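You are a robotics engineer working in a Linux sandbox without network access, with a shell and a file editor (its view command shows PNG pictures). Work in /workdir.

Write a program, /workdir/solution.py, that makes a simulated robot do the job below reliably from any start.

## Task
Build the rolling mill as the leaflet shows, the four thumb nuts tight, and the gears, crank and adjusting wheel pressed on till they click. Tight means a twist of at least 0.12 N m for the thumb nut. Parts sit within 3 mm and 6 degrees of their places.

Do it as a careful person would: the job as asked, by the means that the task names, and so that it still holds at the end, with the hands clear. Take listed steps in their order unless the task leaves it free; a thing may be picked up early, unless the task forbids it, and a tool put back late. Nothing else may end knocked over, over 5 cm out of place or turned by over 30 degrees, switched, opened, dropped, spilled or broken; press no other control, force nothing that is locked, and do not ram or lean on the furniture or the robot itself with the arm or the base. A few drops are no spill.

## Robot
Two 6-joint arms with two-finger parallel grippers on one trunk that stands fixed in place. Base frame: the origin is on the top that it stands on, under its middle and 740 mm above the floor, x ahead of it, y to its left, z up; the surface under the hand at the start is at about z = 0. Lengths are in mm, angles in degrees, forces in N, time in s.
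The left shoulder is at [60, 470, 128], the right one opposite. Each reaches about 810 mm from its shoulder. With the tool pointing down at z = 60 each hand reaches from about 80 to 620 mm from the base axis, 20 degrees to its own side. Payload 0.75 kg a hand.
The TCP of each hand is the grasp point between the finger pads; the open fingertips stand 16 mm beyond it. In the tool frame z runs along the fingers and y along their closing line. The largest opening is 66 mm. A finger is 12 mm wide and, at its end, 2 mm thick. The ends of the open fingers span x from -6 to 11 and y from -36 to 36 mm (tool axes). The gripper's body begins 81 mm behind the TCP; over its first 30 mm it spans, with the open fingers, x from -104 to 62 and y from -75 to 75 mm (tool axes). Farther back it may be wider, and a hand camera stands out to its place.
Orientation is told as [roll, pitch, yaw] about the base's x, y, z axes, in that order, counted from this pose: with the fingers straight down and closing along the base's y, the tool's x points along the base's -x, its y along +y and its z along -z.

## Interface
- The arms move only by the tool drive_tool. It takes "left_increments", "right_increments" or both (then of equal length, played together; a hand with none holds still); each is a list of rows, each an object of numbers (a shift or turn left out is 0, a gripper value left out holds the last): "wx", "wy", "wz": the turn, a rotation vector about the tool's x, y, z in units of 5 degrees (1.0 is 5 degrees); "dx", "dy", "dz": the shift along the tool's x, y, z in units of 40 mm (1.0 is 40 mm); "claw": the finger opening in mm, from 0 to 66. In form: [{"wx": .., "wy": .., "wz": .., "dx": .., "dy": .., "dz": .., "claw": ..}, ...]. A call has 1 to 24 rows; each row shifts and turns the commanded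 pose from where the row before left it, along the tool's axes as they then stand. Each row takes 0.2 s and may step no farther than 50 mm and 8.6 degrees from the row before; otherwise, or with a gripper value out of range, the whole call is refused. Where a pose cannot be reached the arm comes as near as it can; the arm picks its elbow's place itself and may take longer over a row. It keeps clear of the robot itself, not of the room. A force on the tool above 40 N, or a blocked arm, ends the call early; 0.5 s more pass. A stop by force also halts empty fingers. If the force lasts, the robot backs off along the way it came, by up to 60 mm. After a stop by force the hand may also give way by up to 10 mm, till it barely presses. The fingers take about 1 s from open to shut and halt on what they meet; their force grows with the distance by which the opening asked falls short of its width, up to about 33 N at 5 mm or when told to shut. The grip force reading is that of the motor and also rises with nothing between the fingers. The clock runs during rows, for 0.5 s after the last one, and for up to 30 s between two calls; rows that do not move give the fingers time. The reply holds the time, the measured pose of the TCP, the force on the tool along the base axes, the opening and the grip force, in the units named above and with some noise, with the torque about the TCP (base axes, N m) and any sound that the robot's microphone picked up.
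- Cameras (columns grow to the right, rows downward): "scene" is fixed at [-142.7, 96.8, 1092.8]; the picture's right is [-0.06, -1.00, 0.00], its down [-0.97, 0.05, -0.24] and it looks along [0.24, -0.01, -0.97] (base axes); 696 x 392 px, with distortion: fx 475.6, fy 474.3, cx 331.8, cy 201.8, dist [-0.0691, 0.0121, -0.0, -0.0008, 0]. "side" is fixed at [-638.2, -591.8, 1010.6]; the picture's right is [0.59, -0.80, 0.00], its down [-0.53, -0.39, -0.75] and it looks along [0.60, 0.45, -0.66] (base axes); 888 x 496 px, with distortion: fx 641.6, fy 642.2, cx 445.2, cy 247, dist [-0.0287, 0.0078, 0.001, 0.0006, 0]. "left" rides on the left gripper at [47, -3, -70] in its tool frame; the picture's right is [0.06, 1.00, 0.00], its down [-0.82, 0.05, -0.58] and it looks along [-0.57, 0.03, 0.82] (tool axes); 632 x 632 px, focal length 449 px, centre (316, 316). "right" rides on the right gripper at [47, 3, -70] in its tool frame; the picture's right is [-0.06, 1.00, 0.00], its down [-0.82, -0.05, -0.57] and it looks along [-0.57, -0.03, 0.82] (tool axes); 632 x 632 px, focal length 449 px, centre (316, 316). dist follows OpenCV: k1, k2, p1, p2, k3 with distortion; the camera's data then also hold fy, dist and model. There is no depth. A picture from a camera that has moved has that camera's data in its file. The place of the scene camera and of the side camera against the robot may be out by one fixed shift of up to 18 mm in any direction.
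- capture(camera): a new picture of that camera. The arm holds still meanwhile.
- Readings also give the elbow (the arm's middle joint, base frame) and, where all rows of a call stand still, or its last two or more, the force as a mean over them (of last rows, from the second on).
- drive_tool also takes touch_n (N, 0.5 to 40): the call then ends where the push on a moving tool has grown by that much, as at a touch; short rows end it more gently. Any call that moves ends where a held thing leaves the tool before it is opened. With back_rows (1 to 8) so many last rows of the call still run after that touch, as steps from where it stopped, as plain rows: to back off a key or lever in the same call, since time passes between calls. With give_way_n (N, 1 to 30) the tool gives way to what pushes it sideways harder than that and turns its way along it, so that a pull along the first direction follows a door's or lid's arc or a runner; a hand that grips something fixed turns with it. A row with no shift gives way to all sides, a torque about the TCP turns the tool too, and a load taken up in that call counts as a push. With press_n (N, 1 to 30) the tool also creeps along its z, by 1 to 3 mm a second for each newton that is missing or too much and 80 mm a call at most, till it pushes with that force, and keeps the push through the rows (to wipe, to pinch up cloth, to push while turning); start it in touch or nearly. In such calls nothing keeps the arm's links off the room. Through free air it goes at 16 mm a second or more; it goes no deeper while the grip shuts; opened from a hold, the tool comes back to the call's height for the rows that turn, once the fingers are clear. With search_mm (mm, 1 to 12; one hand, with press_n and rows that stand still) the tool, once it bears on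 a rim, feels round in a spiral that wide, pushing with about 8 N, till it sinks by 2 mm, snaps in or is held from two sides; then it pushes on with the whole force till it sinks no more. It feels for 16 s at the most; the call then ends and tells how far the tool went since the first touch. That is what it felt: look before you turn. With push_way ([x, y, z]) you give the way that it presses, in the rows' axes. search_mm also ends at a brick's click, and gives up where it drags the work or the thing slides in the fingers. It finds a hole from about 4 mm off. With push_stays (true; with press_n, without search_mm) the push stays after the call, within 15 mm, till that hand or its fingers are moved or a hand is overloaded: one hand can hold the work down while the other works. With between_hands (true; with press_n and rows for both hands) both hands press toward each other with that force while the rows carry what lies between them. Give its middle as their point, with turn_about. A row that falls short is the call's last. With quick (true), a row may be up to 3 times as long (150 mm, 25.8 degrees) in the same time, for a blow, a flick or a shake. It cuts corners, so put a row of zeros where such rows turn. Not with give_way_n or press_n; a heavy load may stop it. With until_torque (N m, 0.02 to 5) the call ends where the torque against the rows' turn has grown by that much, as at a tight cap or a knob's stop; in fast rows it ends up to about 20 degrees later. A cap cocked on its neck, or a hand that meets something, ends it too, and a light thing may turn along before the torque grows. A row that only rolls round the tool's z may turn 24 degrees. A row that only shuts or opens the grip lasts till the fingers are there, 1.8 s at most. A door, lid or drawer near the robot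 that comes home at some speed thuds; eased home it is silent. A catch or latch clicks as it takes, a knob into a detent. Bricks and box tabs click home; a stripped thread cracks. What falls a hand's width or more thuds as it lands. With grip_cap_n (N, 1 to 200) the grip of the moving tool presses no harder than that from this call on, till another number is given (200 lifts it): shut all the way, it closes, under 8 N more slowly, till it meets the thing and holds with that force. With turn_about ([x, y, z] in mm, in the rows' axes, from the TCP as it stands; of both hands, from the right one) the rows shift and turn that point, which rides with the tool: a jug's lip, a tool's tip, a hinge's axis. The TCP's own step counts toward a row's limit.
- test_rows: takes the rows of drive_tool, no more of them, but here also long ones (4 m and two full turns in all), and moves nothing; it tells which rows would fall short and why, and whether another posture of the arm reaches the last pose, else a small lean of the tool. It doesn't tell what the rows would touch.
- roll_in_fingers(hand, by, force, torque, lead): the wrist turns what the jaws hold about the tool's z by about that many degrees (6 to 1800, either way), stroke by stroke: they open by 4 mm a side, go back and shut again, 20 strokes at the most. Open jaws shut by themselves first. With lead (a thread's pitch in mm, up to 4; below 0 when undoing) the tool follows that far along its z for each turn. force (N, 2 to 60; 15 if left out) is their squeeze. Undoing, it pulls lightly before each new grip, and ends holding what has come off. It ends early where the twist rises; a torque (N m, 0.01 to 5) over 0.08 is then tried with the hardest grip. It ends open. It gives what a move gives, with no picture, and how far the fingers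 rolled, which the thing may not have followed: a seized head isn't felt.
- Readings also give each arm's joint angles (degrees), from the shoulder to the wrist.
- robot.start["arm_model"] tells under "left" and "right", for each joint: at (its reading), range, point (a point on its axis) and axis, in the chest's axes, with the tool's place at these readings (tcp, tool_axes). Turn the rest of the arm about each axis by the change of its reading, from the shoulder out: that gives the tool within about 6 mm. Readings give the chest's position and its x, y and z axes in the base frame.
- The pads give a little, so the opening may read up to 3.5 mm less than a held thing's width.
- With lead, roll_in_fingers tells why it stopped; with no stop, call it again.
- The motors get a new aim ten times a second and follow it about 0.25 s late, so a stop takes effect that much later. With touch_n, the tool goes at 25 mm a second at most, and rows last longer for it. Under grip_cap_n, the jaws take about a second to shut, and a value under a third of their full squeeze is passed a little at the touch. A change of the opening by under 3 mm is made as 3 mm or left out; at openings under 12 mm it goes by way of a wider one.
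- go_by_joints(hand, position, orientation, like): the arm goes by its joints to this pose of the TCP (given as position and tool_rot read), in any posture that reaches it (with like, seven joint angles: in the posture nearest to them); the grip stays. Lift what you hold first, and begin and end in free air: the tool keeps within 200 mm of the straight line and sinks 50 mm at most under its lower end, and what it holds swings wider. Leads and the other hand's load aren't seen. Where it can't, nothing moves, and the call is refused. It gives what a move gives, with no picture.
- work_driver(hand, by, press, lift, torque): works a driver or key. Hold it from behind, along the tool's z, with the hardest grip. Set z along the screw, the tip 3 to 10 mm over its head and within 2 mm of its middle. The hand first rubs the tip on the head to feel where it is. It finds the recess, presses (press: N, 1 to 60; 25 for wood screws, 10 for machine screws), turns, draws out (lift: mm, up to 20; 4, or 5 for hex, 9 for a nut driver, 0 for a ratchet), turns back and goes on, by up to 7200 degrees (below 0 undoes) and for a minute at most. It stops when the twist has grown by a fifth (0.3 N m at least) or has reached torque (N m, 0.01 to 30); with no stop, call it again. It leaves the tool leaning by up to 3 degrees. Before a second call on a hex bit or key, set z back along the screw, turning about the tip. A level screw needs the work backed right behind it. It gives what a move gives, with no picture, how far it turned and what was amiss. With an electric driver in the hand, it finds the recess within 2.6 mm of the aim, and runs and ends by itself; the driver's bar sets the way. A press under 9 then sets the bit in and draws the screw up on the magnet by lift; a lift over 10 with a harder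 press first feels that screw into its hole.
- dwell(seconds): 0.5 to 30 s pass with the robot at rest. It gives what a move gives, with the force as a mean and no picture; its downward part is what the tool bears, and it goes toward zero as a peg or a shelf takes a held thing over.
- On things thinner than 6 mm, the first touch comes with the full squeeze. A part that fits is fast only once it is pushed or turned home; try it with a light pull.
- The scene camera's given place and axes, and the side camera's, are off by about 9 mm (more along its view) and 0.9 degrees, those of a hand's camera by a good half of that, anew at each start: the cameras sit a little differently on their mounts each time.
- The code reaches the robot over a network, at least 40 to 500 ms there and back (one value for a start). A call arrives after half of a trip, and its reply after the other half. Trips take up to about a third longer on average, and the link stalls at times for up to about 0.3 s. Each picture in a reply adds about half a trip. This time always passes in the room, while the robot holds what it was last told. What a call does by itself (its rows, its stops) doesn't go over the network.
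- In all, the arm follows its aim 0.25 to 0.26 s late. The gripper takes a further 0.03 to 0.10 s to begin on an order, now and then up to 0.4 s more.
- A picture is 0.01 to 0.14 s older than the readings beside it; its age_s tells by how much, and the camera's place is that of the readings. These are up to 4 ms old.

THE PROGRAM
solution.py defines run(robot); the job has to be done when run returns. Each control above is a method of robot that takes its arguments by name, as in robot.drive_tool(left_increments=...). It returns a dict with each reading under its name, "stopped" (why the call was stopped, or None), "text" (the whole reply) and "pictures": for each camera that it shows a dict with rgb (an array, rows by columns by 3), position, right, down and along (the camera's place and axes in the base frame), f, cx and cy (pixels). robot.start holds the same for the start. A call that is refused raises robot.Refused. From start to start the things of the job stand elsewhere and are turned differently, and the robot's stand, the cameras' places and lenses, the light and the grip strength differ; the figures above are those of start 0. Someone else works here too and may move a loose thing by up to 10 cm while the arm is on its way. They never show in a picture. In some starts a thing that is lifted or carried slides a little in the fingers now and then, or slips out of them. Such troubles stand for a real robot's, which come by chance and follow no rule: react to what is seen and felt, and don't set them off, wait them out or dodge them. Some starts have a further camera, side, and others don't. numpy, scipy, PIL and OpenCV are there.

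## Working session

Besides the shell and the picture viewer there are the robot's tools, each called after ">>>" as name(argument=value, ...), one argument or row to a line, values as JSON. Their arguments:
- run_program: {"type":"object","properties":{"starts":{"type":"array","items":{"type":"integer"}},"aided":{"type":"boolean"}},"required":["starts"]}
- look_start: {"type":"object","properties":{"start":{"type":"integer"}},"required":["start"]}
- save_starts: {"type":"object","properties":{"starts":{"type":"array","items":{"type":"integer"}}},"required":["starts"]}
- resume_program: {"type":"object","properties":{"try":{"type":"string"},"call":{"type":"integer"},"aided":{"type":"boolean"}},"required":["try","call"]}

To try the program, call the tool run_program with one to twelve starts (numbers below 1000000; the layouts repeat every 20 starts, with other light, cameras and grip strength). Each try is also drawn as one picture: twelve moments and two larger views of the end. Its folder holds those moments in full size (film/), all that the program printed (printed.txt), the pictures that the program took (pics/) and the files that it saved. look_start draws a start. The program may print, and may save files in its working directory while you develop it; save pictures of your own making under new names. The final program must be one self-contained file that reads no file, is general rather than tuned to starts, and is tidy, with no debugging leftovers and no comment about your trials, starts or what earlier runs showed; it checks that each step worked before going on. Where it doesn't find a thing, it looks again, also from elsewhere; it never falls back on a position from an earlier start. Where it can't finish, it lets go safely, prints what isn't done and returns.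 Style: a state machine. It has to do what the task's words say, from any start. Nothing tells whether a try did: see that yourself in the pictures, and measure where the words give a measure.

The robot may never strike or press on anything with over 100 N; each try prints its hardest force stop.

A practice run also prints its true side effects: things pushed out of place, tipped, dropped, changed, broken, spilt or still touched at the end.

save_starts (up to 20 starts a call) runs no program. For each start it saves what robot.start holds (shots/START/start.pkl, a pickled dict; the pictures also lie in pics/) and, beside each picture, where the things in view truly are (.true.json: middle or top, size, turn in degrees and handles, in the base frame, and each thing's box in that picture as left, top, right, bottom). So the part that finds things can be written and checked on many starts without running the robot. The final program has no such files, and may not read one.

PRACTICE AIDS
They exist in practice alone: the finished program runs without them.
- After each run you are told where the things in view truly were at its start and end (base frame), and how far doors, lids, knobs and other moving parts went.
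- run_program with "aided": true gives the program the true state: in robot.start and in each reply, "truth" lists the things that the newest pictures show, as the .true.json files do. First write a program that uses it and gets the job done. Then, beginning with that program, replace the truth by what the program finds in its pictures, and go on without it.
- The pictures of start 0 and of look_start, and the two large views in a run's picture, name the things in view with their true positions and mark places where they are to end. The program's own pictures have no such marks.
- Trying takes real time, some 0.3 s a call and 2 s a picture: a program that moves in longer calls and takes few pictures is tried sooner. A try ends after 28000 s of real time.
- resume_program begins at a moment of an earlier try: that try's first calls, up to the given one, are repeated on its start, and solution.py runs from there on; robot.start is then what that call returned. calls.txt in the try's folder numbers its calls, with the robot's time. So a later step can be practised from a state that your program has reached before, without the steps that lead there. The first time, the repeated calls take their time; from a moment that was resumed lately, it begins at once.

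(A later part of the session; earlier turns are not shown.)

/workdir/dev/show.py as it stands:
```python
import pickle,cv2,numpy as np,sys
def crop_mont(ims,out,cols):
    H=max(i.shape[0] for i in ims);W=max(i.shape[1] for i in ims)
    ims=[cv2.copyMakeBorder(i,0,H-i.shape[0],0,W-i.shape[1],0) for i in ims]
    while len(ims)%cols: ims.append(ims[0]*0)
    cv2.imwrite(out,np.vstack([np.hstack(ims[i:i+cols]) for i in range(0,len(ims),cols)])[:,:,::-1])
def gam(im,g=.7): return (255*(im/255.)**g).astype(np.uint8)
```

View /workdir/pics/a.png

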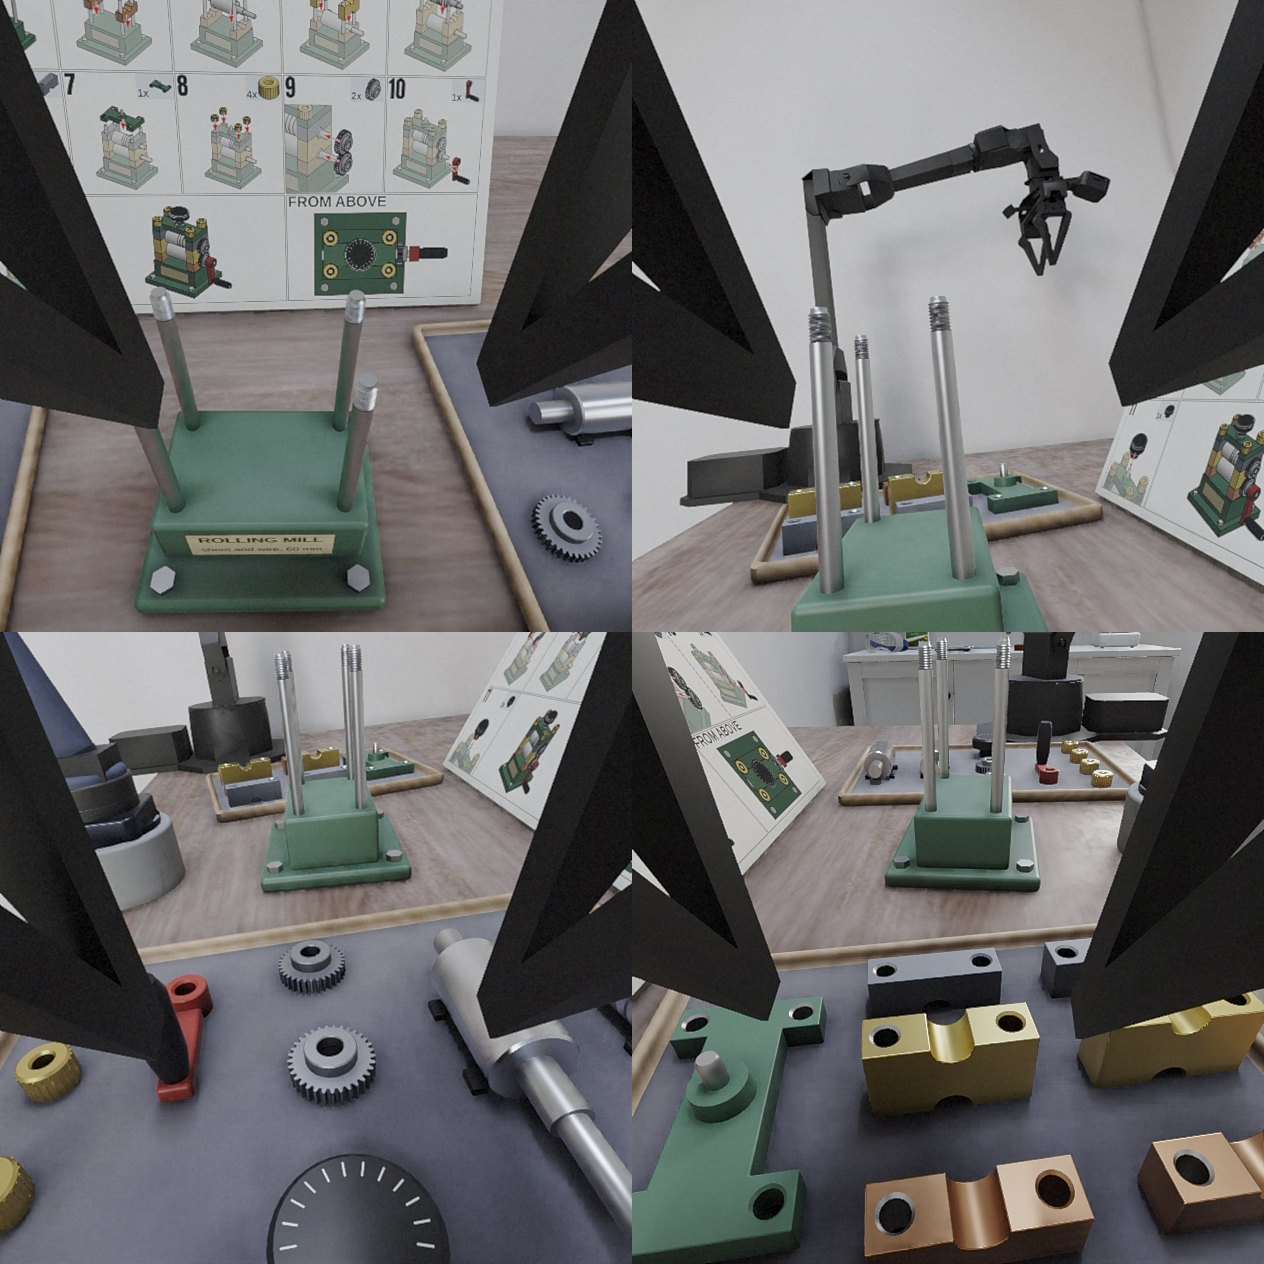

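```bash
mkdir -p /workdir/src; cd /workdir; cat > src/10_geometry.py <<'EOF'
# ---------------------------------------------------------------- geometry

X, Y, Z = np.eye(3)


def unit(v):
    return v / np.maximum(np.linalg.norm(v, axis=-1, keepdims=True), 1e-9)


def turn(axis, degrees):
    """A 4 x 4 turn about an axis through the origin."""
    pose = np.eye(4)
    pose[:3, :3] = cv2.Rodrigues(np.asarray(axis, float) * np.radians(degrees))[0]
    return pose


def shift(x=0.0, y=0.0, z=0.0):
    pose = np.eye(4)
    pose[:3, 3] = x, y, z
    return pose


def inverse(pose):
    back = np.eye(4)
    back[:3, :3] = pose[:3, :3].T
    back[:3, 3] = -pose[:3, :3].T @ pose[:3, 3]
    return back


def apply(pose, points):
    return points @ pose[:3, :3].T + pose[:3, 3]


def from_twist(twist):
    """The pose for six numbers: a shift in mm and a rotation vector in degrees."""
    return shift(*twist[:3]) @ turn(twist[3:], 1.0)


def to_twist(pose):
    return np.r_[pose[:3, 3], Rotation.from_matrix(pose[:3, :3]).as_rotvec(degrees=True)]


def apart(a, b):
    """Distance and angle between two poses."""
    twist = to_twist(inverse(a) @ b)
    return np.linalg.norm(twist[:3]), np.linalg.norm(twist[3:])


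def heading(pose):
    return np.degrees(np.arctan2(pose[1, 0], pose[0, 0]))


def wrapped(degrees, period=360.0):
    return (degrees + period / 2) % period - period / 2


def spread(*sigmas):
    return np.diag(np.square(np.array(sigmas, float)))


def carried(pose):
    """Takes a small twist in the axes of `pose` to the same motion in its parent's axes."""
    rot = pose[:3, :3]
    return np.block([[rot, np.radians(np.cross(pose[:3, 3], rot.T).T)], [np.zeros((3, 3)), rot]])


def raised(pose, height):
    return shift(z=height) @ pose


EOF
cat > src/20_shape.py <<'EOF'
# ---------------------------------------------------------------- shapes

class Shape:
    """A thing as the camera finds it: points along its edges, and solids that hide what lies behind."""

    def __init__(self, spacing=1.5):
        self.spacing = spacing
        self.runs = []
        self.boxes = []
        self.rods = []

    def count(self, length):
        return max(2, int(length / self.spacing))

    def add(self, points, along, outward=(0, 0, 0), radius=0.0, side=0, weight=1.0):
        n = len(points)
        self.runs.append(np.column_stack([
            points, np.broadcast_to(along, (n, 3)), np.broadcast_to(outward, (n, 3)),
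            np.tile([radius, side, weight, len(self.runs)], (n, 1))]))

    def line(self, a, b, **kind):
        a, b = np.array(a, float), np.array(b, float)
        n = self.count(np.linalg.norm(b - a))
        self.add(a + np.outer((np.arange(n) + 0.5) / n, b - a), unit(b - a), **kind)

    def loop(self, corners, **kind):
        for a, b in zip(corners, corners[1:] + corners[:1]):
            self.line(a, b, **kind)

    def ring(self, axis, centre, radius, arc=(0, 360), **kind):
        u, v = np.eye(3)[(axis + 1) % 3], np.eye(3)[(axis + 2) % 3]
        pieces = max(1, round((arc[1] - arc[0]) / 90))
        ends = np.radians(np.linspace(*arc, pieces + 1))
        for first, last in zip(ends, ends[1:]):
            n = self.count(1.3 * radius * (last - first)) + 1
            angle = (first + (last - first) * (np.arange(n) + 0.5) / n)[:, None]
            self.add(centre + radius * (np.cos(angle) * u + np.sin(angle) * v),
                     np.cos(angle) * v - np.sin(angle) * u, **kind)

    def solid(self, low, high, inset=0.3):
        self.boxes.append((np.array(low, float) + inset, np.array(high, float) - inset))

    def box(self, low, high, rounding=0.0, foot=0.5, weight=1.0):
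        """A block with its twelve edges; `foot` weighs those that it stands on."""
        self.solid(low, high, 0.3 + 0.35 * rounding)
        core = np.array([np.add(low, rounding), np.subtract(high, rounding)])
        for axis, first, second in itertools.product(range(3), (0, 1), (0, 1)):
            ends, outward = core.copy(), np.zeros(3)
            for other, end in (((axis + 1) % 3, first), ((axis + 2) % 3, second)):
                ends[:, other] = core[end, other]
                outward[other] = 2 * end - 1
            share = foot if outward[2] < 0 else 1.0
            if share:
                self.line(*ends, outward=unit(outward), radius=rounding, weight=weight * share)

    def rod(self, axis, start, length, radius, rims=(1.0, 1.0), weight=1.0):
        """A cylinder with its two flanks and, as `rims` weighs them, its two rims."""
        start = np.array(start, float)
        end = start + length * np.eye(3)[axis]
        self.rods.append((axis, start, length, radius))
        for side in (-1, 1) if weight else ():
            self.line(start, end, radius=radius, side=side, weight=weight)
        for centre, share in zip((start, end), rims):
            if share:
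                self.ring(axis, centre, radius, weight=share)

    @functools.cached_property
    def table(self):
        return np.vstack(self.runs)

    def outline(self, eye):
        """Where the edges lie as seen from `eye`: points, directions, and which of them face it."""
        points, along, outward = self.table[:, 0:3], self.table[:, 3:6], self.table[:, 6:9]
        radius, side = self.table[:, 9:10], self.table[:, 10:11]
        sight = eye - points
        sight -= along * np.sum(sight * along, axis=1, keepdims=True)
        sine = np.minimum(radius / np.maximum(np.linalg.norm(sight, axis=1, keepdims=True), 1e-6), 1)
        sight = unit(sight)
        across = np.cross(along, sight)
        lean = np.sum(across * outward, axis=1, keepdims=True)
        across = across * np.where(side, side, np.sign(lean)) * np.sqrt(1 - sine ** 2) + sight * sine
        grazed = (side != 0) | (np.abs(lean) > 0.707)
        facing = grazed[:, 0] | (np.sum(sight * outward, axis=1) >= 0)
        return points + radius * np.where(grazed, across, outward), along, facing

    def hides(self, points, eye):
        """Which of the points this thing's solids keep from `eye`."""
        way = eye - points + 1e-7
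        first = 0.5 / np.linalg.norm(way, axis=1)
        hidden = np.zeros(len(points), bool)
        for low, high in self.boxes:
            a, b = (low - points) / way, (high - points) / way
            hidden |= np.maximum(np.minimum(a, b).max(1), first) < np.minimum(np.maximum(a, b).min(1), 1)
        for axis, start, length, radius in self.rods:
            others = [(axis + 1) % 3, (axis + 2) % 3]
            offset, flat = (points - start)[:, others], way[:, others]
            square = np.sum(flat ** 2, axis=1)
            middle = -np.sum(offset * flat, axis=1) / square
            depth = middle ** 2 - (np.sum(offset ** 2, axis=1) - (radius - 0.25) ** 2) / square
            half = np.sqrt(np.maximum(depth, 0))
            a = (start[axis] + 0.25 - points[:, axis]) / way[:, axis]
            b = a + (length - 0.5) / way[:, axis]
            hidden |= (np.maximum.reduce([middle - half, np.minimum(a, b), first])
                       < np.minimum(np.minimum(middle + half, np.maximum(a, b)), 1))
        return hidden


EOF
cat > dev/base.py <<'EOF'
import functools, itertools, pickle, sys, time, os
import cv2, numpy as np
from scipy.spatial.transform import Rotation
np.set_printoptions(precision=2,suppress=True,linewidth=170)
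def src(*names):
    import glob
    for n in names:
        f=glob.glob(f'/workdir/src/{n}_*.py')[0]; exec(compile(open(f).read(),f,'exec'),globals())
exec(open('/workdir/dev/show.py').read())
EOF
cat > dev/geo0.py <<'EOF'
exec(open('/workdir/dev/base.py').read()); src('10','20')
run='/workdir/runs/005_start8'
S=[s for s in pickle.load(open(run+'/data.pkl','rb'))['shots']]
B=pickle.load(open(run+'/sfm.pkl','rb')); x=pickle.load(open(run+'/kinfit.pkl','rb'))
G=turn(x[3:6],1)[:3,:3]
CAM=[]
for C,R in zip(B['C'],B['Rc']):
    T=np.eye(4);T[:3,:3]=G@R;T[:3,3]=G@(C-[170,0,0])*(1+x[6]/100)+[170,0,0]+x[:3];CAM.append(T)
PX=(B['X']-[170,0,0])@G.T*(1+x[6]/100)+[170,0,0]+x[:3]
def proj(cam,P): q=apply(inverse(cam),P); return q[:,:2]/q[:,2:]*449.3+315.5
EOF
cat > /tmp/t.py <<'EOF'
exec(open('/workdir/dev/geo0.py').read())
from scipy.optimize import least_squares
m=(abs(PX[:,2]-3)<6)&(abs(PX[:,1])<400)&(PX[:,0]<320)&(PX[:,0]>0)
P=PX[m]; r=least_squares(lambda a:P[:,2]-a[0]-a[1]*(P[:,0]-170)-a[2]*P[:,1],[3,0,0],loss='cauchy',f_scale=.3); print(r.x*[1,57,57],(abs(r.fun)<.5).sum(),m.sum())
a=r.x; n=unit(np.array([-a[1],-a[2],1])); L=shift(170,0,0)@turn(np.cross(n,Z),57.3)@shift(-170,0,-a[0])
CAM=[L@c for c in CAM]; pickle.dump(CAM,open(run+'/cams.pkl','wb'))
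def rect(i,T,z,w,h,s=4):
    g=np.stack(np.meshgrid(np.arange(-w,w,1/s),-np.arange(-h,h,1/s)),-1); P=np.dstack([g,np.full(g.shape[:2],z)]).reshape(-1,3)
    uv=proj(CAM[i],apply(T,P)).reshape(g.shape).astype(np.float32)
    im=gam(cv2.remap(S[i]['pic']['rgb'],uv,None,cv2.INTER_CUBIC))
    for k in range(-w//10*10,w,10):
        for j in range(-h//10*10,h,10): cv2.circle(im,(int((k+w)*s),int((h-j)*s)),2 if k==0 or j==0 else 1,(255,0,255),-1)
    return im
T=shift(173,8,0)@turn(Z,-94)
crop_mont([rect(i,T,z,70,62,3) for z in (10,42,145) for i in (1,8,37)],'pics/a.png',3)
EOF
python3 /tmp/t.py
```

```text
[ 0.5   0.63 -0.24] 204 385
```

View /workdir/pics/a.png

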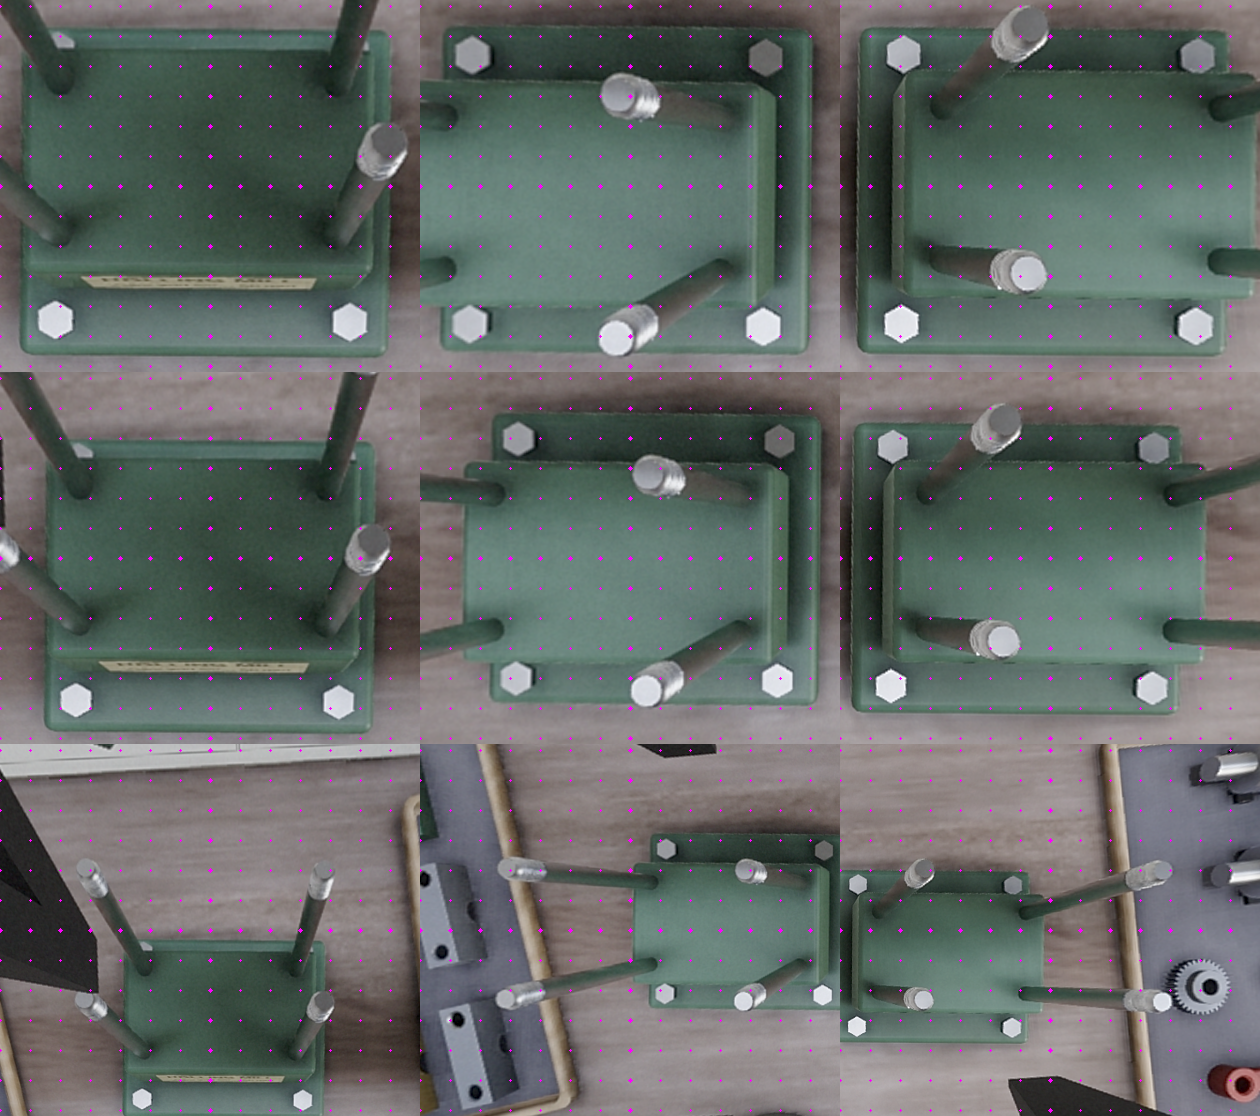

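```bash
cd /workdir; cat > src/40_view.py <<'EOF'
# ---------------------------------------------------------------- fitting shapes to pictures

@dataclasses.dataclass
class Fit:
    """A shape's pose in one picture, how well its edges were met, and what they tell about it."""
    pose: np.ndarray
    score: float = 0.0
    seen: float = 0.0
    information: np.ndarray = None
    pull: np.ndarray = None


class View:
    """One picture, the camera's pose, and the things known to stand in it."""

    def __init__(self, picture, pose):
        self.rgb = picture["rgb"]
        self.pose = pose
        self.focal = picture["f"]
        self.centre = np.array([picture["cx"], picture["cy"]]) - 0.5
        self.size = np.array(self.rgb.shape[1::-1])
        self.blind = np.zeros(self.rgb.shape[:2], np.uint8)
        self.standing = []
        image = cv2.GaussianBlur(np.sqrt(self.rgb.astype(np.float32) + 10), (0, 0), 0.7)
        self.slope = [cv2.Scharr(image, cv2.CV_32F, *way) for way in ((1, 0), (0, 1))]
        grain = np.percentile(np.sum(self.slope[0][::3, ::3] ** 2 + self.slope[1][::3, ::3] ** 2, axis=2), 40)
        self.slope = [s / (np.sqrt(grain) + 0.7) for s in self.slope]

    def pixels(self, points):
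        """Pixels of points given in the camera's axes."""
        return points[..., :2] / np.maximum(points[..., 2:], 5.0) * self.focal + self.centre

    def project(self, points):
        return self.pixels(apply(inverse(self.pose), points))

    def shows(self, pixels, border=3):
        inside = np.all((pixels > border) & (pixels < self.size - 1 - border), axis=-1)
        at = np.where(inside[..., None], pixels + 0.5, 0).astype(int)
        return inside & (self.blind[at[..., 1], at[..., 0]] == 0)

    def visible(self, shape, pose):
        """The edge points of a shape that this picture shows: points, directions, rows of its table."""
        eye = inverse(pose) @ self.pose[:, 3]
        points, along, facing = shape.outline(eye[:3])
        rows = np.flatnonzero(facing & self.shows(self.project(apply(pose, points))))
        rows = rows[~shape.hides(points[rows], eye[:3])]
        for other, other_pose in self.standing:
            back = inverse(other_pose)
            rows = rows[~other.hides(apply(back @ pose, points[rows]), (back @ self.pose)[:3, 3])]
        return points[rows], along[rows], rows

    def linearise(self, pose, points, along):
        """Pixels of edge points, the edges' normals there, and how a twist of the pose moves them."""
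        local = inverse(self.pose) @ pose
        placed = apply(local, points)
        pixels = self.pixels(placed)
        run = self.pixels(placed + 0.1 * along @ local[:3, :3].T) - pixels
        normals = unit(run[:, ::-1] * [1, -1])
        depth = np.maximum(placed[:, 2:], 5.0)
        outward = -np.sum(normals * (pixels - self.centre), axis=1, keepdims=True)
        rate = np.hstack([normals * self.focal, outward]) / depth @ local[:3, :3]
        return pixels, normals, np.hstack([rate, np.radians(np.cross(points, rate))]), np.linalg.norm(run, axis=1) * 10

    def edges(self, pixels, normals, reach):
        """Along each normal: the offsets at which the picture has an edge of that direction, and its clarity."""
        offsets = np.arange(-np.ceil(reach) - 1, np.ceil(reach) + 1.5, 0.5)
        line = pixels[:, None] + offsets[None, :, None] * normals[:, None]
        tangent = (normals[:, ::-1] * [1, -1])[:, None]
        gx, gy = (sum(cv2.remap(s, (line + k * tangent).astype(np.float32), None, cv2.INTER_LINEAR,
                                borderMode=cv2.BORDER_REPLICATE) for k in (-1.2, 0, 1.2)) / 3 for s in self.slope)
        nx, ny = normals[:, 0, None, None], normals[:, 1, None, None]
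        height = np.linalg.norm(gx * nx + gy * ny, axis=2)
        skew = np.linalg.norm(gx * ny - gy * nx, axis=2)[:, 1:-1]
        before, here, after = height[:, :-2], height[:, 1:-1], height[:, 2:]
        peak = (here >= before) & (here > after) & self.shows(line[:, 1:-1], 1)
        fine = 0.25 * (before - after) / np.minimum(before - 2 * here + after, -1e-6)
        clarity = np.maximum(here - 1.5 * skew, 0) ** 2
        return offsets[1:-1] + np.clip(fine, -0.5, 0.5), np.where(peak, clarity / (clarity + 4.0), 0)

    def match(self, pixels, normals, blur):
        """The likeliest edge near each point: its offset, and the trust that it earns."""
        offsets, clarity = self.edges(pixels, normals, 2.5 * blur)
        likely = clarity ** 2 * np.exp(-0.5 * (offsets / blur) ** 2)
        total = likely.sum(axis=1)
        return np.sum(likely * offsets, axis=1) / (total + 1e-9), total / (total + 0.15)

    def fit(self, shape, prior, doubt, start=None, blurs=(4, 3, 2, 1.5, 1, 1, 0.8)):
        """Draws a shape onto the picture's edges, held to `prior` with the covariance `doubt`."""
        pose = prior if start is None else start
        stiffness = np.linalg.inv(doubt)
        for step, blur in enumerate(blurs):
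            if step % 2 == 0:
                points, along, rows = self.visible(shape, pose)
                if len(rows) < 8:
                    return Fit(pose)
            pixels, normals, rates, stretch = self.linearise(pose, points, along)
            offsets, trust = self.match(pixels, normals, blur)
            length = shape.table[rows, 11] * np.minimum(stretch * shape.spacing, 5.0)
            runs = shape.table[rows, 12].astype(int)
            weights = length * trust
            weights = weights / (15.0 + np.bincount(runs, weights)[runs]) / (0.4 * blur) ** 2
            information = rates.T @ (rates * weights[:, None])
            pull = rates.T @ (weights * offsets)
            twist = np.linalg.solve(information + stiffness, pull - stiffness @ to_twist(inverse(prior) @ pose))
            pose = pose @ from_twist(twist)
        return Fit(pose, np.sum(length * trust) / np.sum(length), np.sum(length), information, pull - information @ twist)


EOF
sed -i 's/import functools, itertools/import dataclasses, functools, itertools/' dev/base.py
cat >> dev/base.py <<'EOF'
def overlay(v,items,s=3,margin=14,size=None,flip=True):
    """crop around the shapes, with edge points drawn"""
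    U=[];Tr=[]
    for sh,T in items:
        P,A,rows=v.visible(sh,T)
        if len(P)==0: continue
        px,n,_,_=v.linearise(T,P,A); o,t=v.match(px,n,.8); U.append(px);Tr.append(t)
    if not U: return np.zeros((50,50,3),np.uint8)
    U=np.vstack(U);Tr=np.concatenate(Tr)
    lo=np.maximum(U.min(0)-margin,0).astype(int);hi=np.minimum(U.max(0)+margin,v.size).astype(int)
    if size: s=size/(hi-lo).max()
    im=gam(cv2.resize(v.rgb[lo[1]:hi[1],lo[0]:hi[0]],None,fx=s,fy=s,interpolation=cv2.INTER_CUBIC))
    for u,t in zip(U,Tr):
        q=(u-lo+.5)*s-.5; cv2.circle(im,(int(q[0]*8),int(q[1]*8)),6,(0,255,0) if t>.5 else (255,0,255),-1,cv2.LINE_8,3)
    return im[::-1,::-1].copy() if flip else im
EOF
cat > dev/geo1.py <<'EOF'
exec(open('/workdir/dev/base.py').read()); src('10','20','40')
from scipy.optimize import least_squares
run='/workdir/runs/005_start8'
S=[s for s in pickle.load(open(run+'/data.pkl','rb'))['shots']]
CAM=pickle.load(open(run+'/cams.pkl','rb'))
VV={}
def V(i):
    if i not in VV:
        VV[i]=v=View(S[i]['pic'],CAM[i]); g=cv2.GaussianBlur(cv2.cvtColor(v.rgb,cv2.COLOR_RGB2GRAY),(0,0),2)
        n,lab=cv2.connectedComponents(cv2.morphologyEx((g<26).astype(np.uint8),cv2.MORPH_OPEN,np.ones((9,9))))
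        v.blind=cv2.dilate(np.isin(lab,[k for k in (lab[290,40],lab[280,600]) if k]).astype(np.uint8),np.ones((13,13)))
    return VV[i]
def fixed(build,par,counts):
    """build with the sample counts of an earlier build"""
    old=Shape.count; it=iter(counts) if counts else None; rec=[]
    def cnt(self,l):
        n=next(it) if it else old(self,l); rec.append(n); return n
    Shape.count=cnt
    try: sh=build(**par)
    finally: Shape.count=old
    return sh,rec
def geofit(build,par,free,obs,doubt=(1.5,1.5,1.5,.5,.5,.5),blurs=(3,2,2,1.5,1,1,.8,.8),sig=2.):
    """obs: [(view, prior pose)]"""
    par=dict(par); p0=dict(par); poses=[T for v,T in obs]; K=np.linalg.inv(spread(*doubt))
    for blur in blurs:
        sh,cn=fixed(build,par,None); alt=[fixed(build,{**par,k:par[k]+.01},cn)[0] for k in free]
        n=len(free);N=n+6*len(obs);H=np.zeros((N,N));g=np.zeros(N);sc=[]
        for j,(v,T0) in enumerate(obs):
            T=poses[j];sl=slice(n+6*j,n+6*j+6);H[sl,sl]+=K;g[sl]-=K@to_twist(inverse(T0)@T)
            P,A,rows=v.visible(sh,T)
            if len(P)<8: sc.append(0);continue
            px,nr,rates,st=v.linearise(T,P,A);o,t=v.match(px,nr,blur);eye=(inverse(T)@v.pose)[:3,3]
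            Jp=np.array([np.clip(((a.outline(eye)[0][rows]-P)/.01),-3,3)*rates[:,:3] for a in alt]).sum(2).T
            L=sh.table[rows,11]*np.minimum(st*sh.spacing,5);w=L*t;runs=sh.table[rows,12].astype(int);sc.append(w.sum()/L.sum())
            w=w/(15+np.bincount(runs,w)[runs])/(.4*blur)**2
            J=np.hstack([Jp,rates]);idx=np.r_[np.arange(n),np.arange(sl.start,sl.stop)]
            H[np.ix_(idx,idx)]+=J.T@(J*w[:,None]);g[idx]+=J.T@(w*o)
        H[:n,:n]+=np.eye(n)/sig**2;g[:n]-=np.array([par[k]-p0[k] for k in free])/sig**2
        d=np.linalg.solve(H,g)
        for i,k in enumerate(free): par[k]+=d[i]
        poses=[T@from_twist(d[n+6*j:n+6*j+6]) for j,T in enumerate(poses)]
    sd=np.sqrt(np.diag(np.linalg.inv(H)))
    print(' '.join('%s=%.2f(%.2f)'%(k,par[k],sd[i]) for i,k in enumerate(free))); print('scores',np.array(sc))
    print('mean dev',np.mean([to_twist(inverse(T0)@T) for (v,T0),T in zip(obs,poses)],0))
    return par,build(**par),poses
EOF
cat > /tmp/t.py <<'EOF'
exec(open('/workdir/dev/geo1.py').read())
def frame(ph=10,pr=2,qx=52,qy=32,qh=42,qr=2,px=40,py=22,r=4,top=145,rt=3,bx=50,by=45,br=6,bh=14,lx=35,l0=18,l1=34,ax=62,ay=55,z0=0,th=134,rth=3.6):
    s=Shape(2.0); s.box((-ax,-ay,z0),(ax,ay,ph),pr); s.box((-qx,-qy,ph-qr),(qx,qy,qh),qr,foot=0)
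    for a,b in itertools.product((-1,1),(-1,1)):
        s.rod(2,(a*px,b*py,qh),th-qh,r,rims=(.5,0)); s.rod(2,(a*px,b*py,th),top-th-1,rth,rims=(0,0)); s.ring(2,np.array([a*px,b*py,top]),rt)
        s.loop([(a*bx+br*np.sin(k),b*by+br*np.cos(k),bh) for k in np.radians(np.arange(0,360,60))])
    s.loop([(-lx,-qy-.2,l0),(lx,-qy-.2,l0),(lx,-qy-.2,l1),(-lx,-qy-.2,l1)])
    return s
import inspect
par={k:p.default for k,p in inspect.signature(frame).parameters.items()}
T=shift(173,8,0)@turn(Z,-94)@shift(-2,-1.5,0)
ids=list(range(1,13))+list(range(30,41))+[20,48,44,19]
obs=[(V(i),T) for i in ids]
par,sh,poses=geofit(frame,par,[k for k in par if k not in('top','z0')],obs,doubt=(1.5,1.5,1.5,.4,.4,.5),blurs=(5,4,3,3,2,2,1.5,1,1,.8,.8,.8))
crop_mont([overlay(obs[j][0],[(sh,poses[j])],size=600) for j in (9,11,4,13)],'pics/a.png',2)
EOF
time python3 /tmp/t.py
```

```text
ph=9.87(0.15) pr=1.38(0.21) qx=51.15(0.06) qy=33.05(0.04) qh=49.60(0.09) qr=2.90(0.14) px=39.95(0.04) py=21.96(0.02) r=3.90(0.01) rt=3.01(0.01) bx=47.95(0.05) by=43.97(0.04) br=6.26(0.02) bh=16.78(0.11) lx=35.24(0.09) l0=17.53(0.30) l1=40.68(0.25) ax=61.74(0.07) ay=54.76(0.06) th=134.00(2.00) rth=3.98(0.02)
scores [0.68 0.72 0.72 0.71 0.71 0.71 0.72 0.7  0.65 0.68 0.69 0.71 0.69 0.72 0.72 0.71 0.7  0.76 0.7  0.7  0.72 0.7  0.71 0.64 0.67 0.7  0.69]
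mean dev [-0.29  0.01 -0.4  -0.1   0.01 -0.5 ]
real	0m10.125s
user	0m9.972s
sys	0m0.416s
```

View /workdir/pics/a.png

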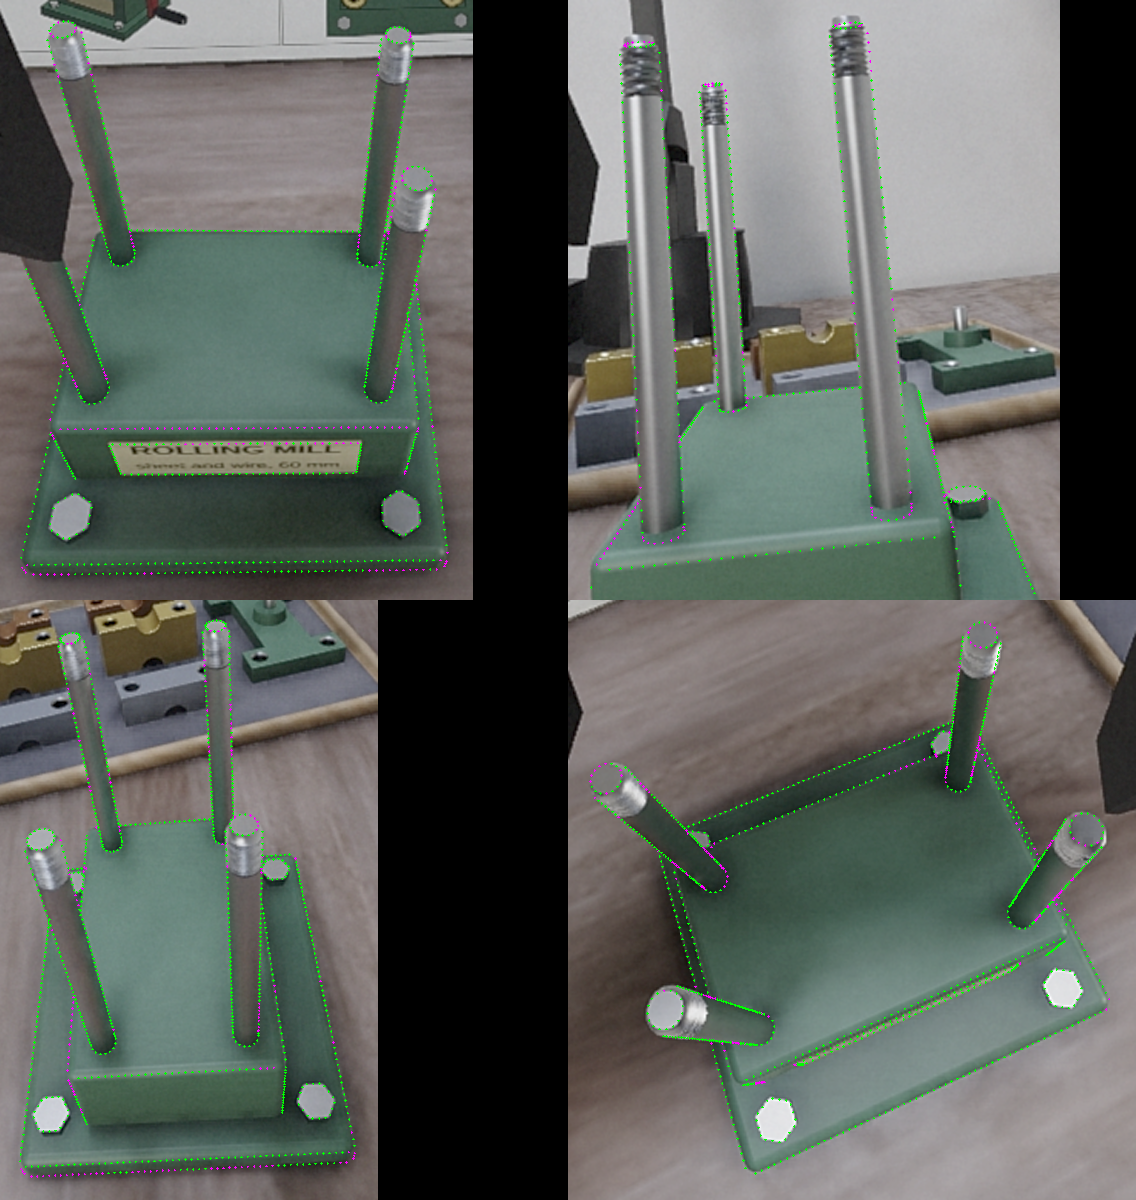

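```bash
cd /workdir; cat > /tmp/t.py <<'EOF'
exec(open('/workdir/dev/geo1.py').read())
import inspect
def defaults(f): return {k:p.default for k,p in inspect.signature(f).parameters.items()}
def frame(ph=10,pr=2,qx=51,qy=33,qh=50,qr=3,px=40,py=22,r=4,top=145,rt=3,bx=48,by=44,br=6.3,bh=17,lx=35,l0=18,l1=42,ax=62,ay=55,z0=0,th=134,rth=4):
    s=Shape(2.0); s.box((-ax,-ay,z0),(ax,ay,ph),pr,foot=.3); s.box((-qx,-qy,ph-qr),(qx,qy,qh),qr,foot=0)
    for a,b in itertools.product((-1,1),(-1,1)):
        s.rod(2,(a*px,b*py,qh),th-qh,r,rims=(.5,1)); s.rod(2,(a*px,b*py,th),top-th-1,rth,rims=(0,0)); s.ring(2,np.array([a*px,b*py,top]),rt)
        s.loop([(a*bx+br*np.sin(k),b*by+br*np.cos(k),bh) for k in np.radians(np.arange(0,360,60))])
    s.loop([(-lx,-qy-.2,l0),(lx,-qy-.2,l0),(lx,-qy-.2,l1),(-lx,-qy-.2,l1)])
    return s
T=shift(173,8,0)@turn(Z,-94.5)@shift(-2.3,-1.5,-.4)
ids=list(range(1,13))+list(range(30,41))+[20,48,44,19]
par=defaults(frame);par['th']=135
geofit(frame,par,[k for k in par if k not in('qh','px','py','z0')],[(V(i),T) for i in ids],doubt=(1.5,1.5,1.5,.4,.4,.5))
def block(h=20,w=9,l=30,hy=22,hr=4.4,hc=5.4,nt=7.3,zt=0,nb=0,zb=0):
    s=Shape(1.2)
    for sy in(-1,1):
        for sx in(-1,1):
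            s.line((sx*w,sy*l,0),(sx*w,sy*l,h)); s.line((sx*w,sy*nt,h),(sx*w,sy*l,h)); s.line((sx*w,sy*nb,0),(sx*w,sy*l,0),weight=.5)
        s.line((-w,sy*l,h),(w,sy*l,h)); s.line((-w,sy*l,0),(w,sy*l,0),weight=.5)
        s.ring(2,np.array([0,sy*hy,h]),hc); s.ring(2,np.array([0,sy*hy,h-1]),hr)
        if nt>1:
            s.line((-w,sy*nt,h),(w,sy*nt,h)); s.ring(0,np.array([sy*w,0,h+zt]),nt,arc=(185,355))
        if nb>1: s.ring(0,np.array([sy*w,0,zb]),nb,arc=(5,175))
        s.solid((-w,min(sy*nt,sy*l),0),(w,max(sy*nt,sy*l),h-1.2))
    s.solid((-w,-l,0),(w,l,h-nt-.5))
    return s
def P(x,y,yaw,z=6): return shift(x-1.5,y+2,z)@turn(Z,yaw-.3)
L=[41,42,43,44,45,46,48,49,50]
ims=[]
for name,kw,places in(('bb',dict(),[(84,275),(168,291)]),('sb',dict(h=33,nb=7.3),[(94,224),(177,240)]),('pb',dict(h=21,nt=0,nb=7.3),[(103,173),(187,189)])):
    par={**defaults(block),**kw}; sh=block(**par)
    obs=[(V(i),P(*p,-80)) for i in L for p in places if len(V(i).visible(sh,P(*p,-80))[0])>200]
    print(name); par,sh,poses=geofit(block,par,['h','w','l','hr','hc']+(['nt','zt'] if par['nt'] else [])+(['nb','zb'] if par['nb'] else []),obs,doubt=(2,2,.7,.5,.5,1),blurs=(5,4,3,3,2,2,1.5,1,1,.8,.8,.8))
    o=np.argsort([np.linalg.norm(v.pose[:3,3]-T[:3,3]) for v,T in obs])[:3]
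    ims+=[overlay(obs[j][0],[(sh,poses[j])],size=400) for j in o]
crop_mont(ims,'pics/a.png',3)
EOF
time python3 /tmp/t.py
```

```text
ph=10.01(0.10) pr=1.31(0.20) qx=51.29(0.04) qy=33.13(0.03) qr=3.46(0.13) r=3.96(0.01) top=145.18(0.07) rt=3.02(0.01) bx=47.99(0.03) by=44.01(0.03) br=6.26(0.02) bh=16.94(0.06) lx=35.26(0.09) l0=17.82(0.28) l1=43.31(0.20) ax=61.77(0.05) ay=54.80(0.05) th=132.56(0.07) rth=3.98(0.02)
scores [0.68 0.72 0.71 0.72 0.7  0.69 0.7  0.71 0.66 0.71 0.68 0.73 0.69 0.72 0.71 0.71 0.7  0.74 0.73 0.7  0.72 0.7  0.75 0.6  0.67 0.7  0.7 ]
mean dev [ 0.08 -0.01 -0.34 -0.09 -0.02 -0.02]
bb
h=20.08(0.15) w=8.90(0.02) l=29.86(0.04) hr=4.49(0.02) hc=5.32(0.02) nt=7.42(0.03) zt=0.16(0.11)
scores [0.78 0.77 0.75 0.78 0.74 0.76 0.77 0.77 0.76 0.75]
mean dev [ 0.72  3.59  0.15 -0.25  0.09  0.03]
sb
h=32.59(0.16) w=8.93(0.02) l=29.82(0.05) hr=4.44(0.02) hc=4.52(0.02) nt=7.38(0.04) zt=0.17(0.12) nb=7.38(0.26) zb=-0.27(0.38)
scores [0.77 0.77 0.79 0.76 0.79 0.84 0.77 0.76]
mean dev [ 1.12  3.16 -0.27 -0.14  0.02 -0.04]
pb
h=20.40(0.14) w=8.90(0.03) l=29.82(0.04) hr=4.32(0.03) hc=4.27(0.03) nb=7.27(0.24) zb=-0.19(0.34)
scores [0.79 0.82 0.77 0.77 0.77 0.81 0.8  0.77 0.78]
mean dev [ 1.1   2.24 -0.54 -0.16 -0.03 -0.07]
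real	0m10.213s
user	0m9.947s
sys	0m0.541s
```

View /workdir/pics/a.png

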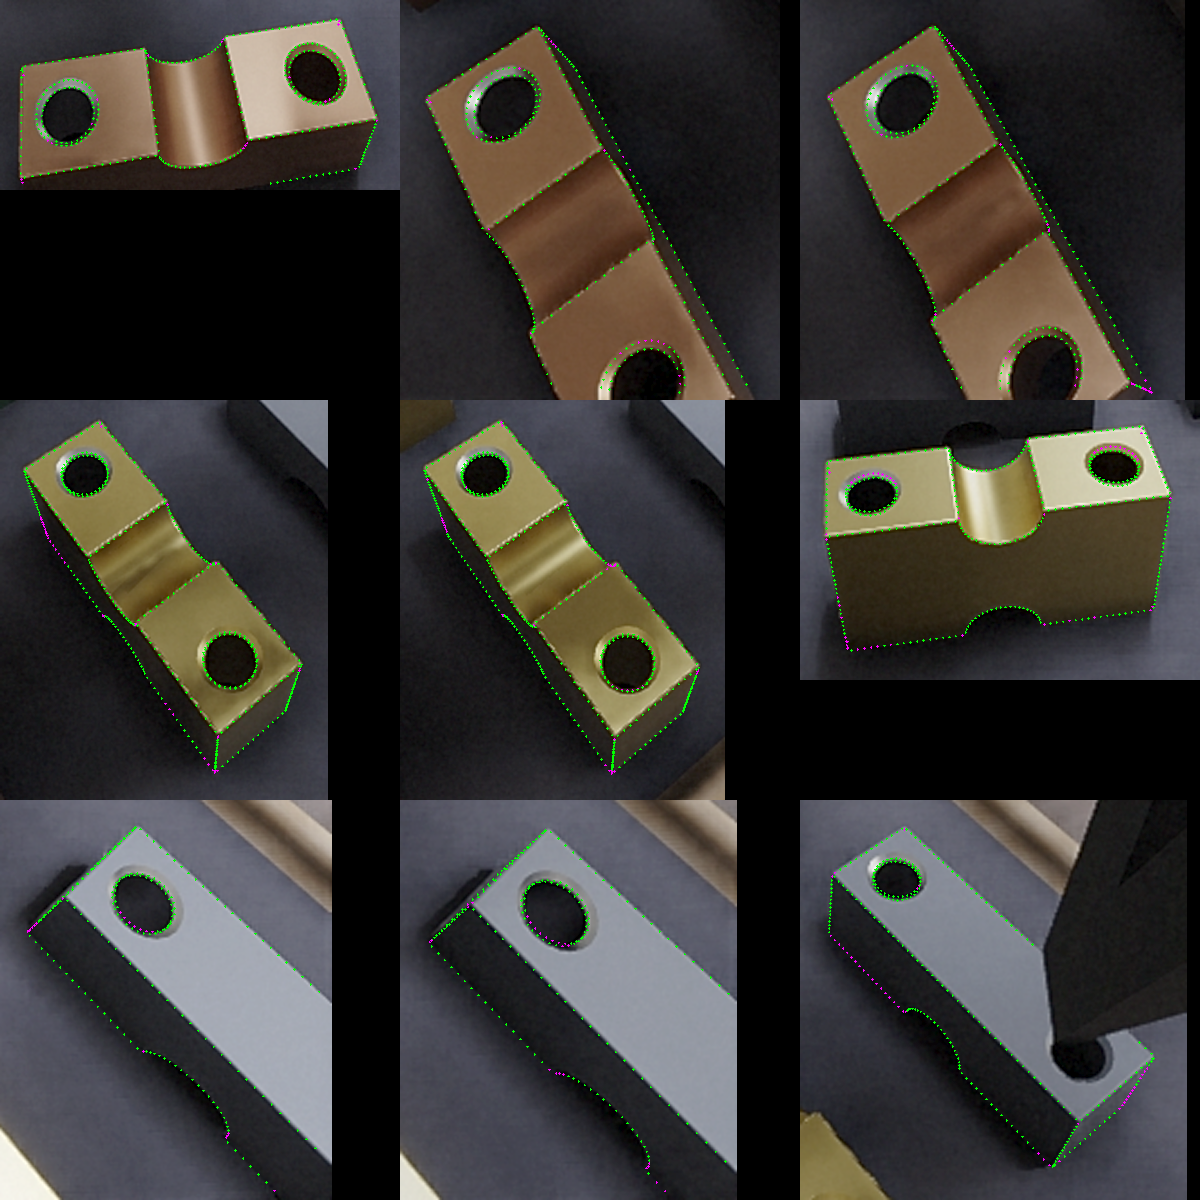

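```bash
cd /workdir; cat > /tmp/t.py <<'EOF'
exec(open('/workdir/dev/geo1.py').read())
def rect(i,T,z,w,h,s=4):
    g=np.stack(np.meshgrid(np.arange(-w,w,1/s),-np.arange(-h,h,1/s)),-1); P=np.dstack([g,np.full(g.shape[:2],z)]).reshape(-1,3)
    uv=V(i).project(apply(T,P)).reshape(g.shape).astype(np.float32)
    im=gam(cv2.remap(S[i]['pic']['rgb'],uv,None,cv2.INTER_CUBIC),.6)
    for k in range(-w//10*10,w,10):
        for j in range(-h//10*10,h,10): cv2.circle(im,(int((k+w)*s),int((h-j)*s)),2 if k==0 or j==0 else 1,(255,0,255),-1)
    return im
ims=[rect(41,shift(257,254,0)@turn(Z,-80),18,100,50,3),rect(13,shift(248,-230,0)@turn(Z,-87),22,100,60,3),rect(17,shift(120,-240,0)@turn(Z,-87),20,100,60,3),rect(21,shift(120,-240,0)@turn(Z,-87),20,100,60,3)]
crop_mont(ims,'pics/a.png',2)
def cr(i,P,r,size=400):
    u=V(i).project(np.array([P]))[0]; r=r*449/np.linalg.norm(CAM[i][:3,3]-P)
    M=np.array([[-size/2/r,0,size/2+u[0]*size/2/r],[0,-size/2/r,size/2+u[1]*size/2/r]])
    return gam(cv2.warpAffine(V(i).rgb,M,(size,size),flags=cv2.INTER_CUBIC),.55)
crop_mont([cr(18,[90,-235,25],50),cr(22,[90,-235,25],50),cr(28,[90,-235,25],50),cr(18,[151,-292,18],35),cr(16,[151,-292,18],35),cr(20,[148,-224,13],24),cr(28,[31,-212,13],18),cr(26,[31,-212,13],18),cr(48,[257,254,22],45)],'pics/b.png',3)
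EOF
time python3 /tmp/t.py
```

```text
real	0m1.412s
user	0m1.535s
sys	0m0.265s
```

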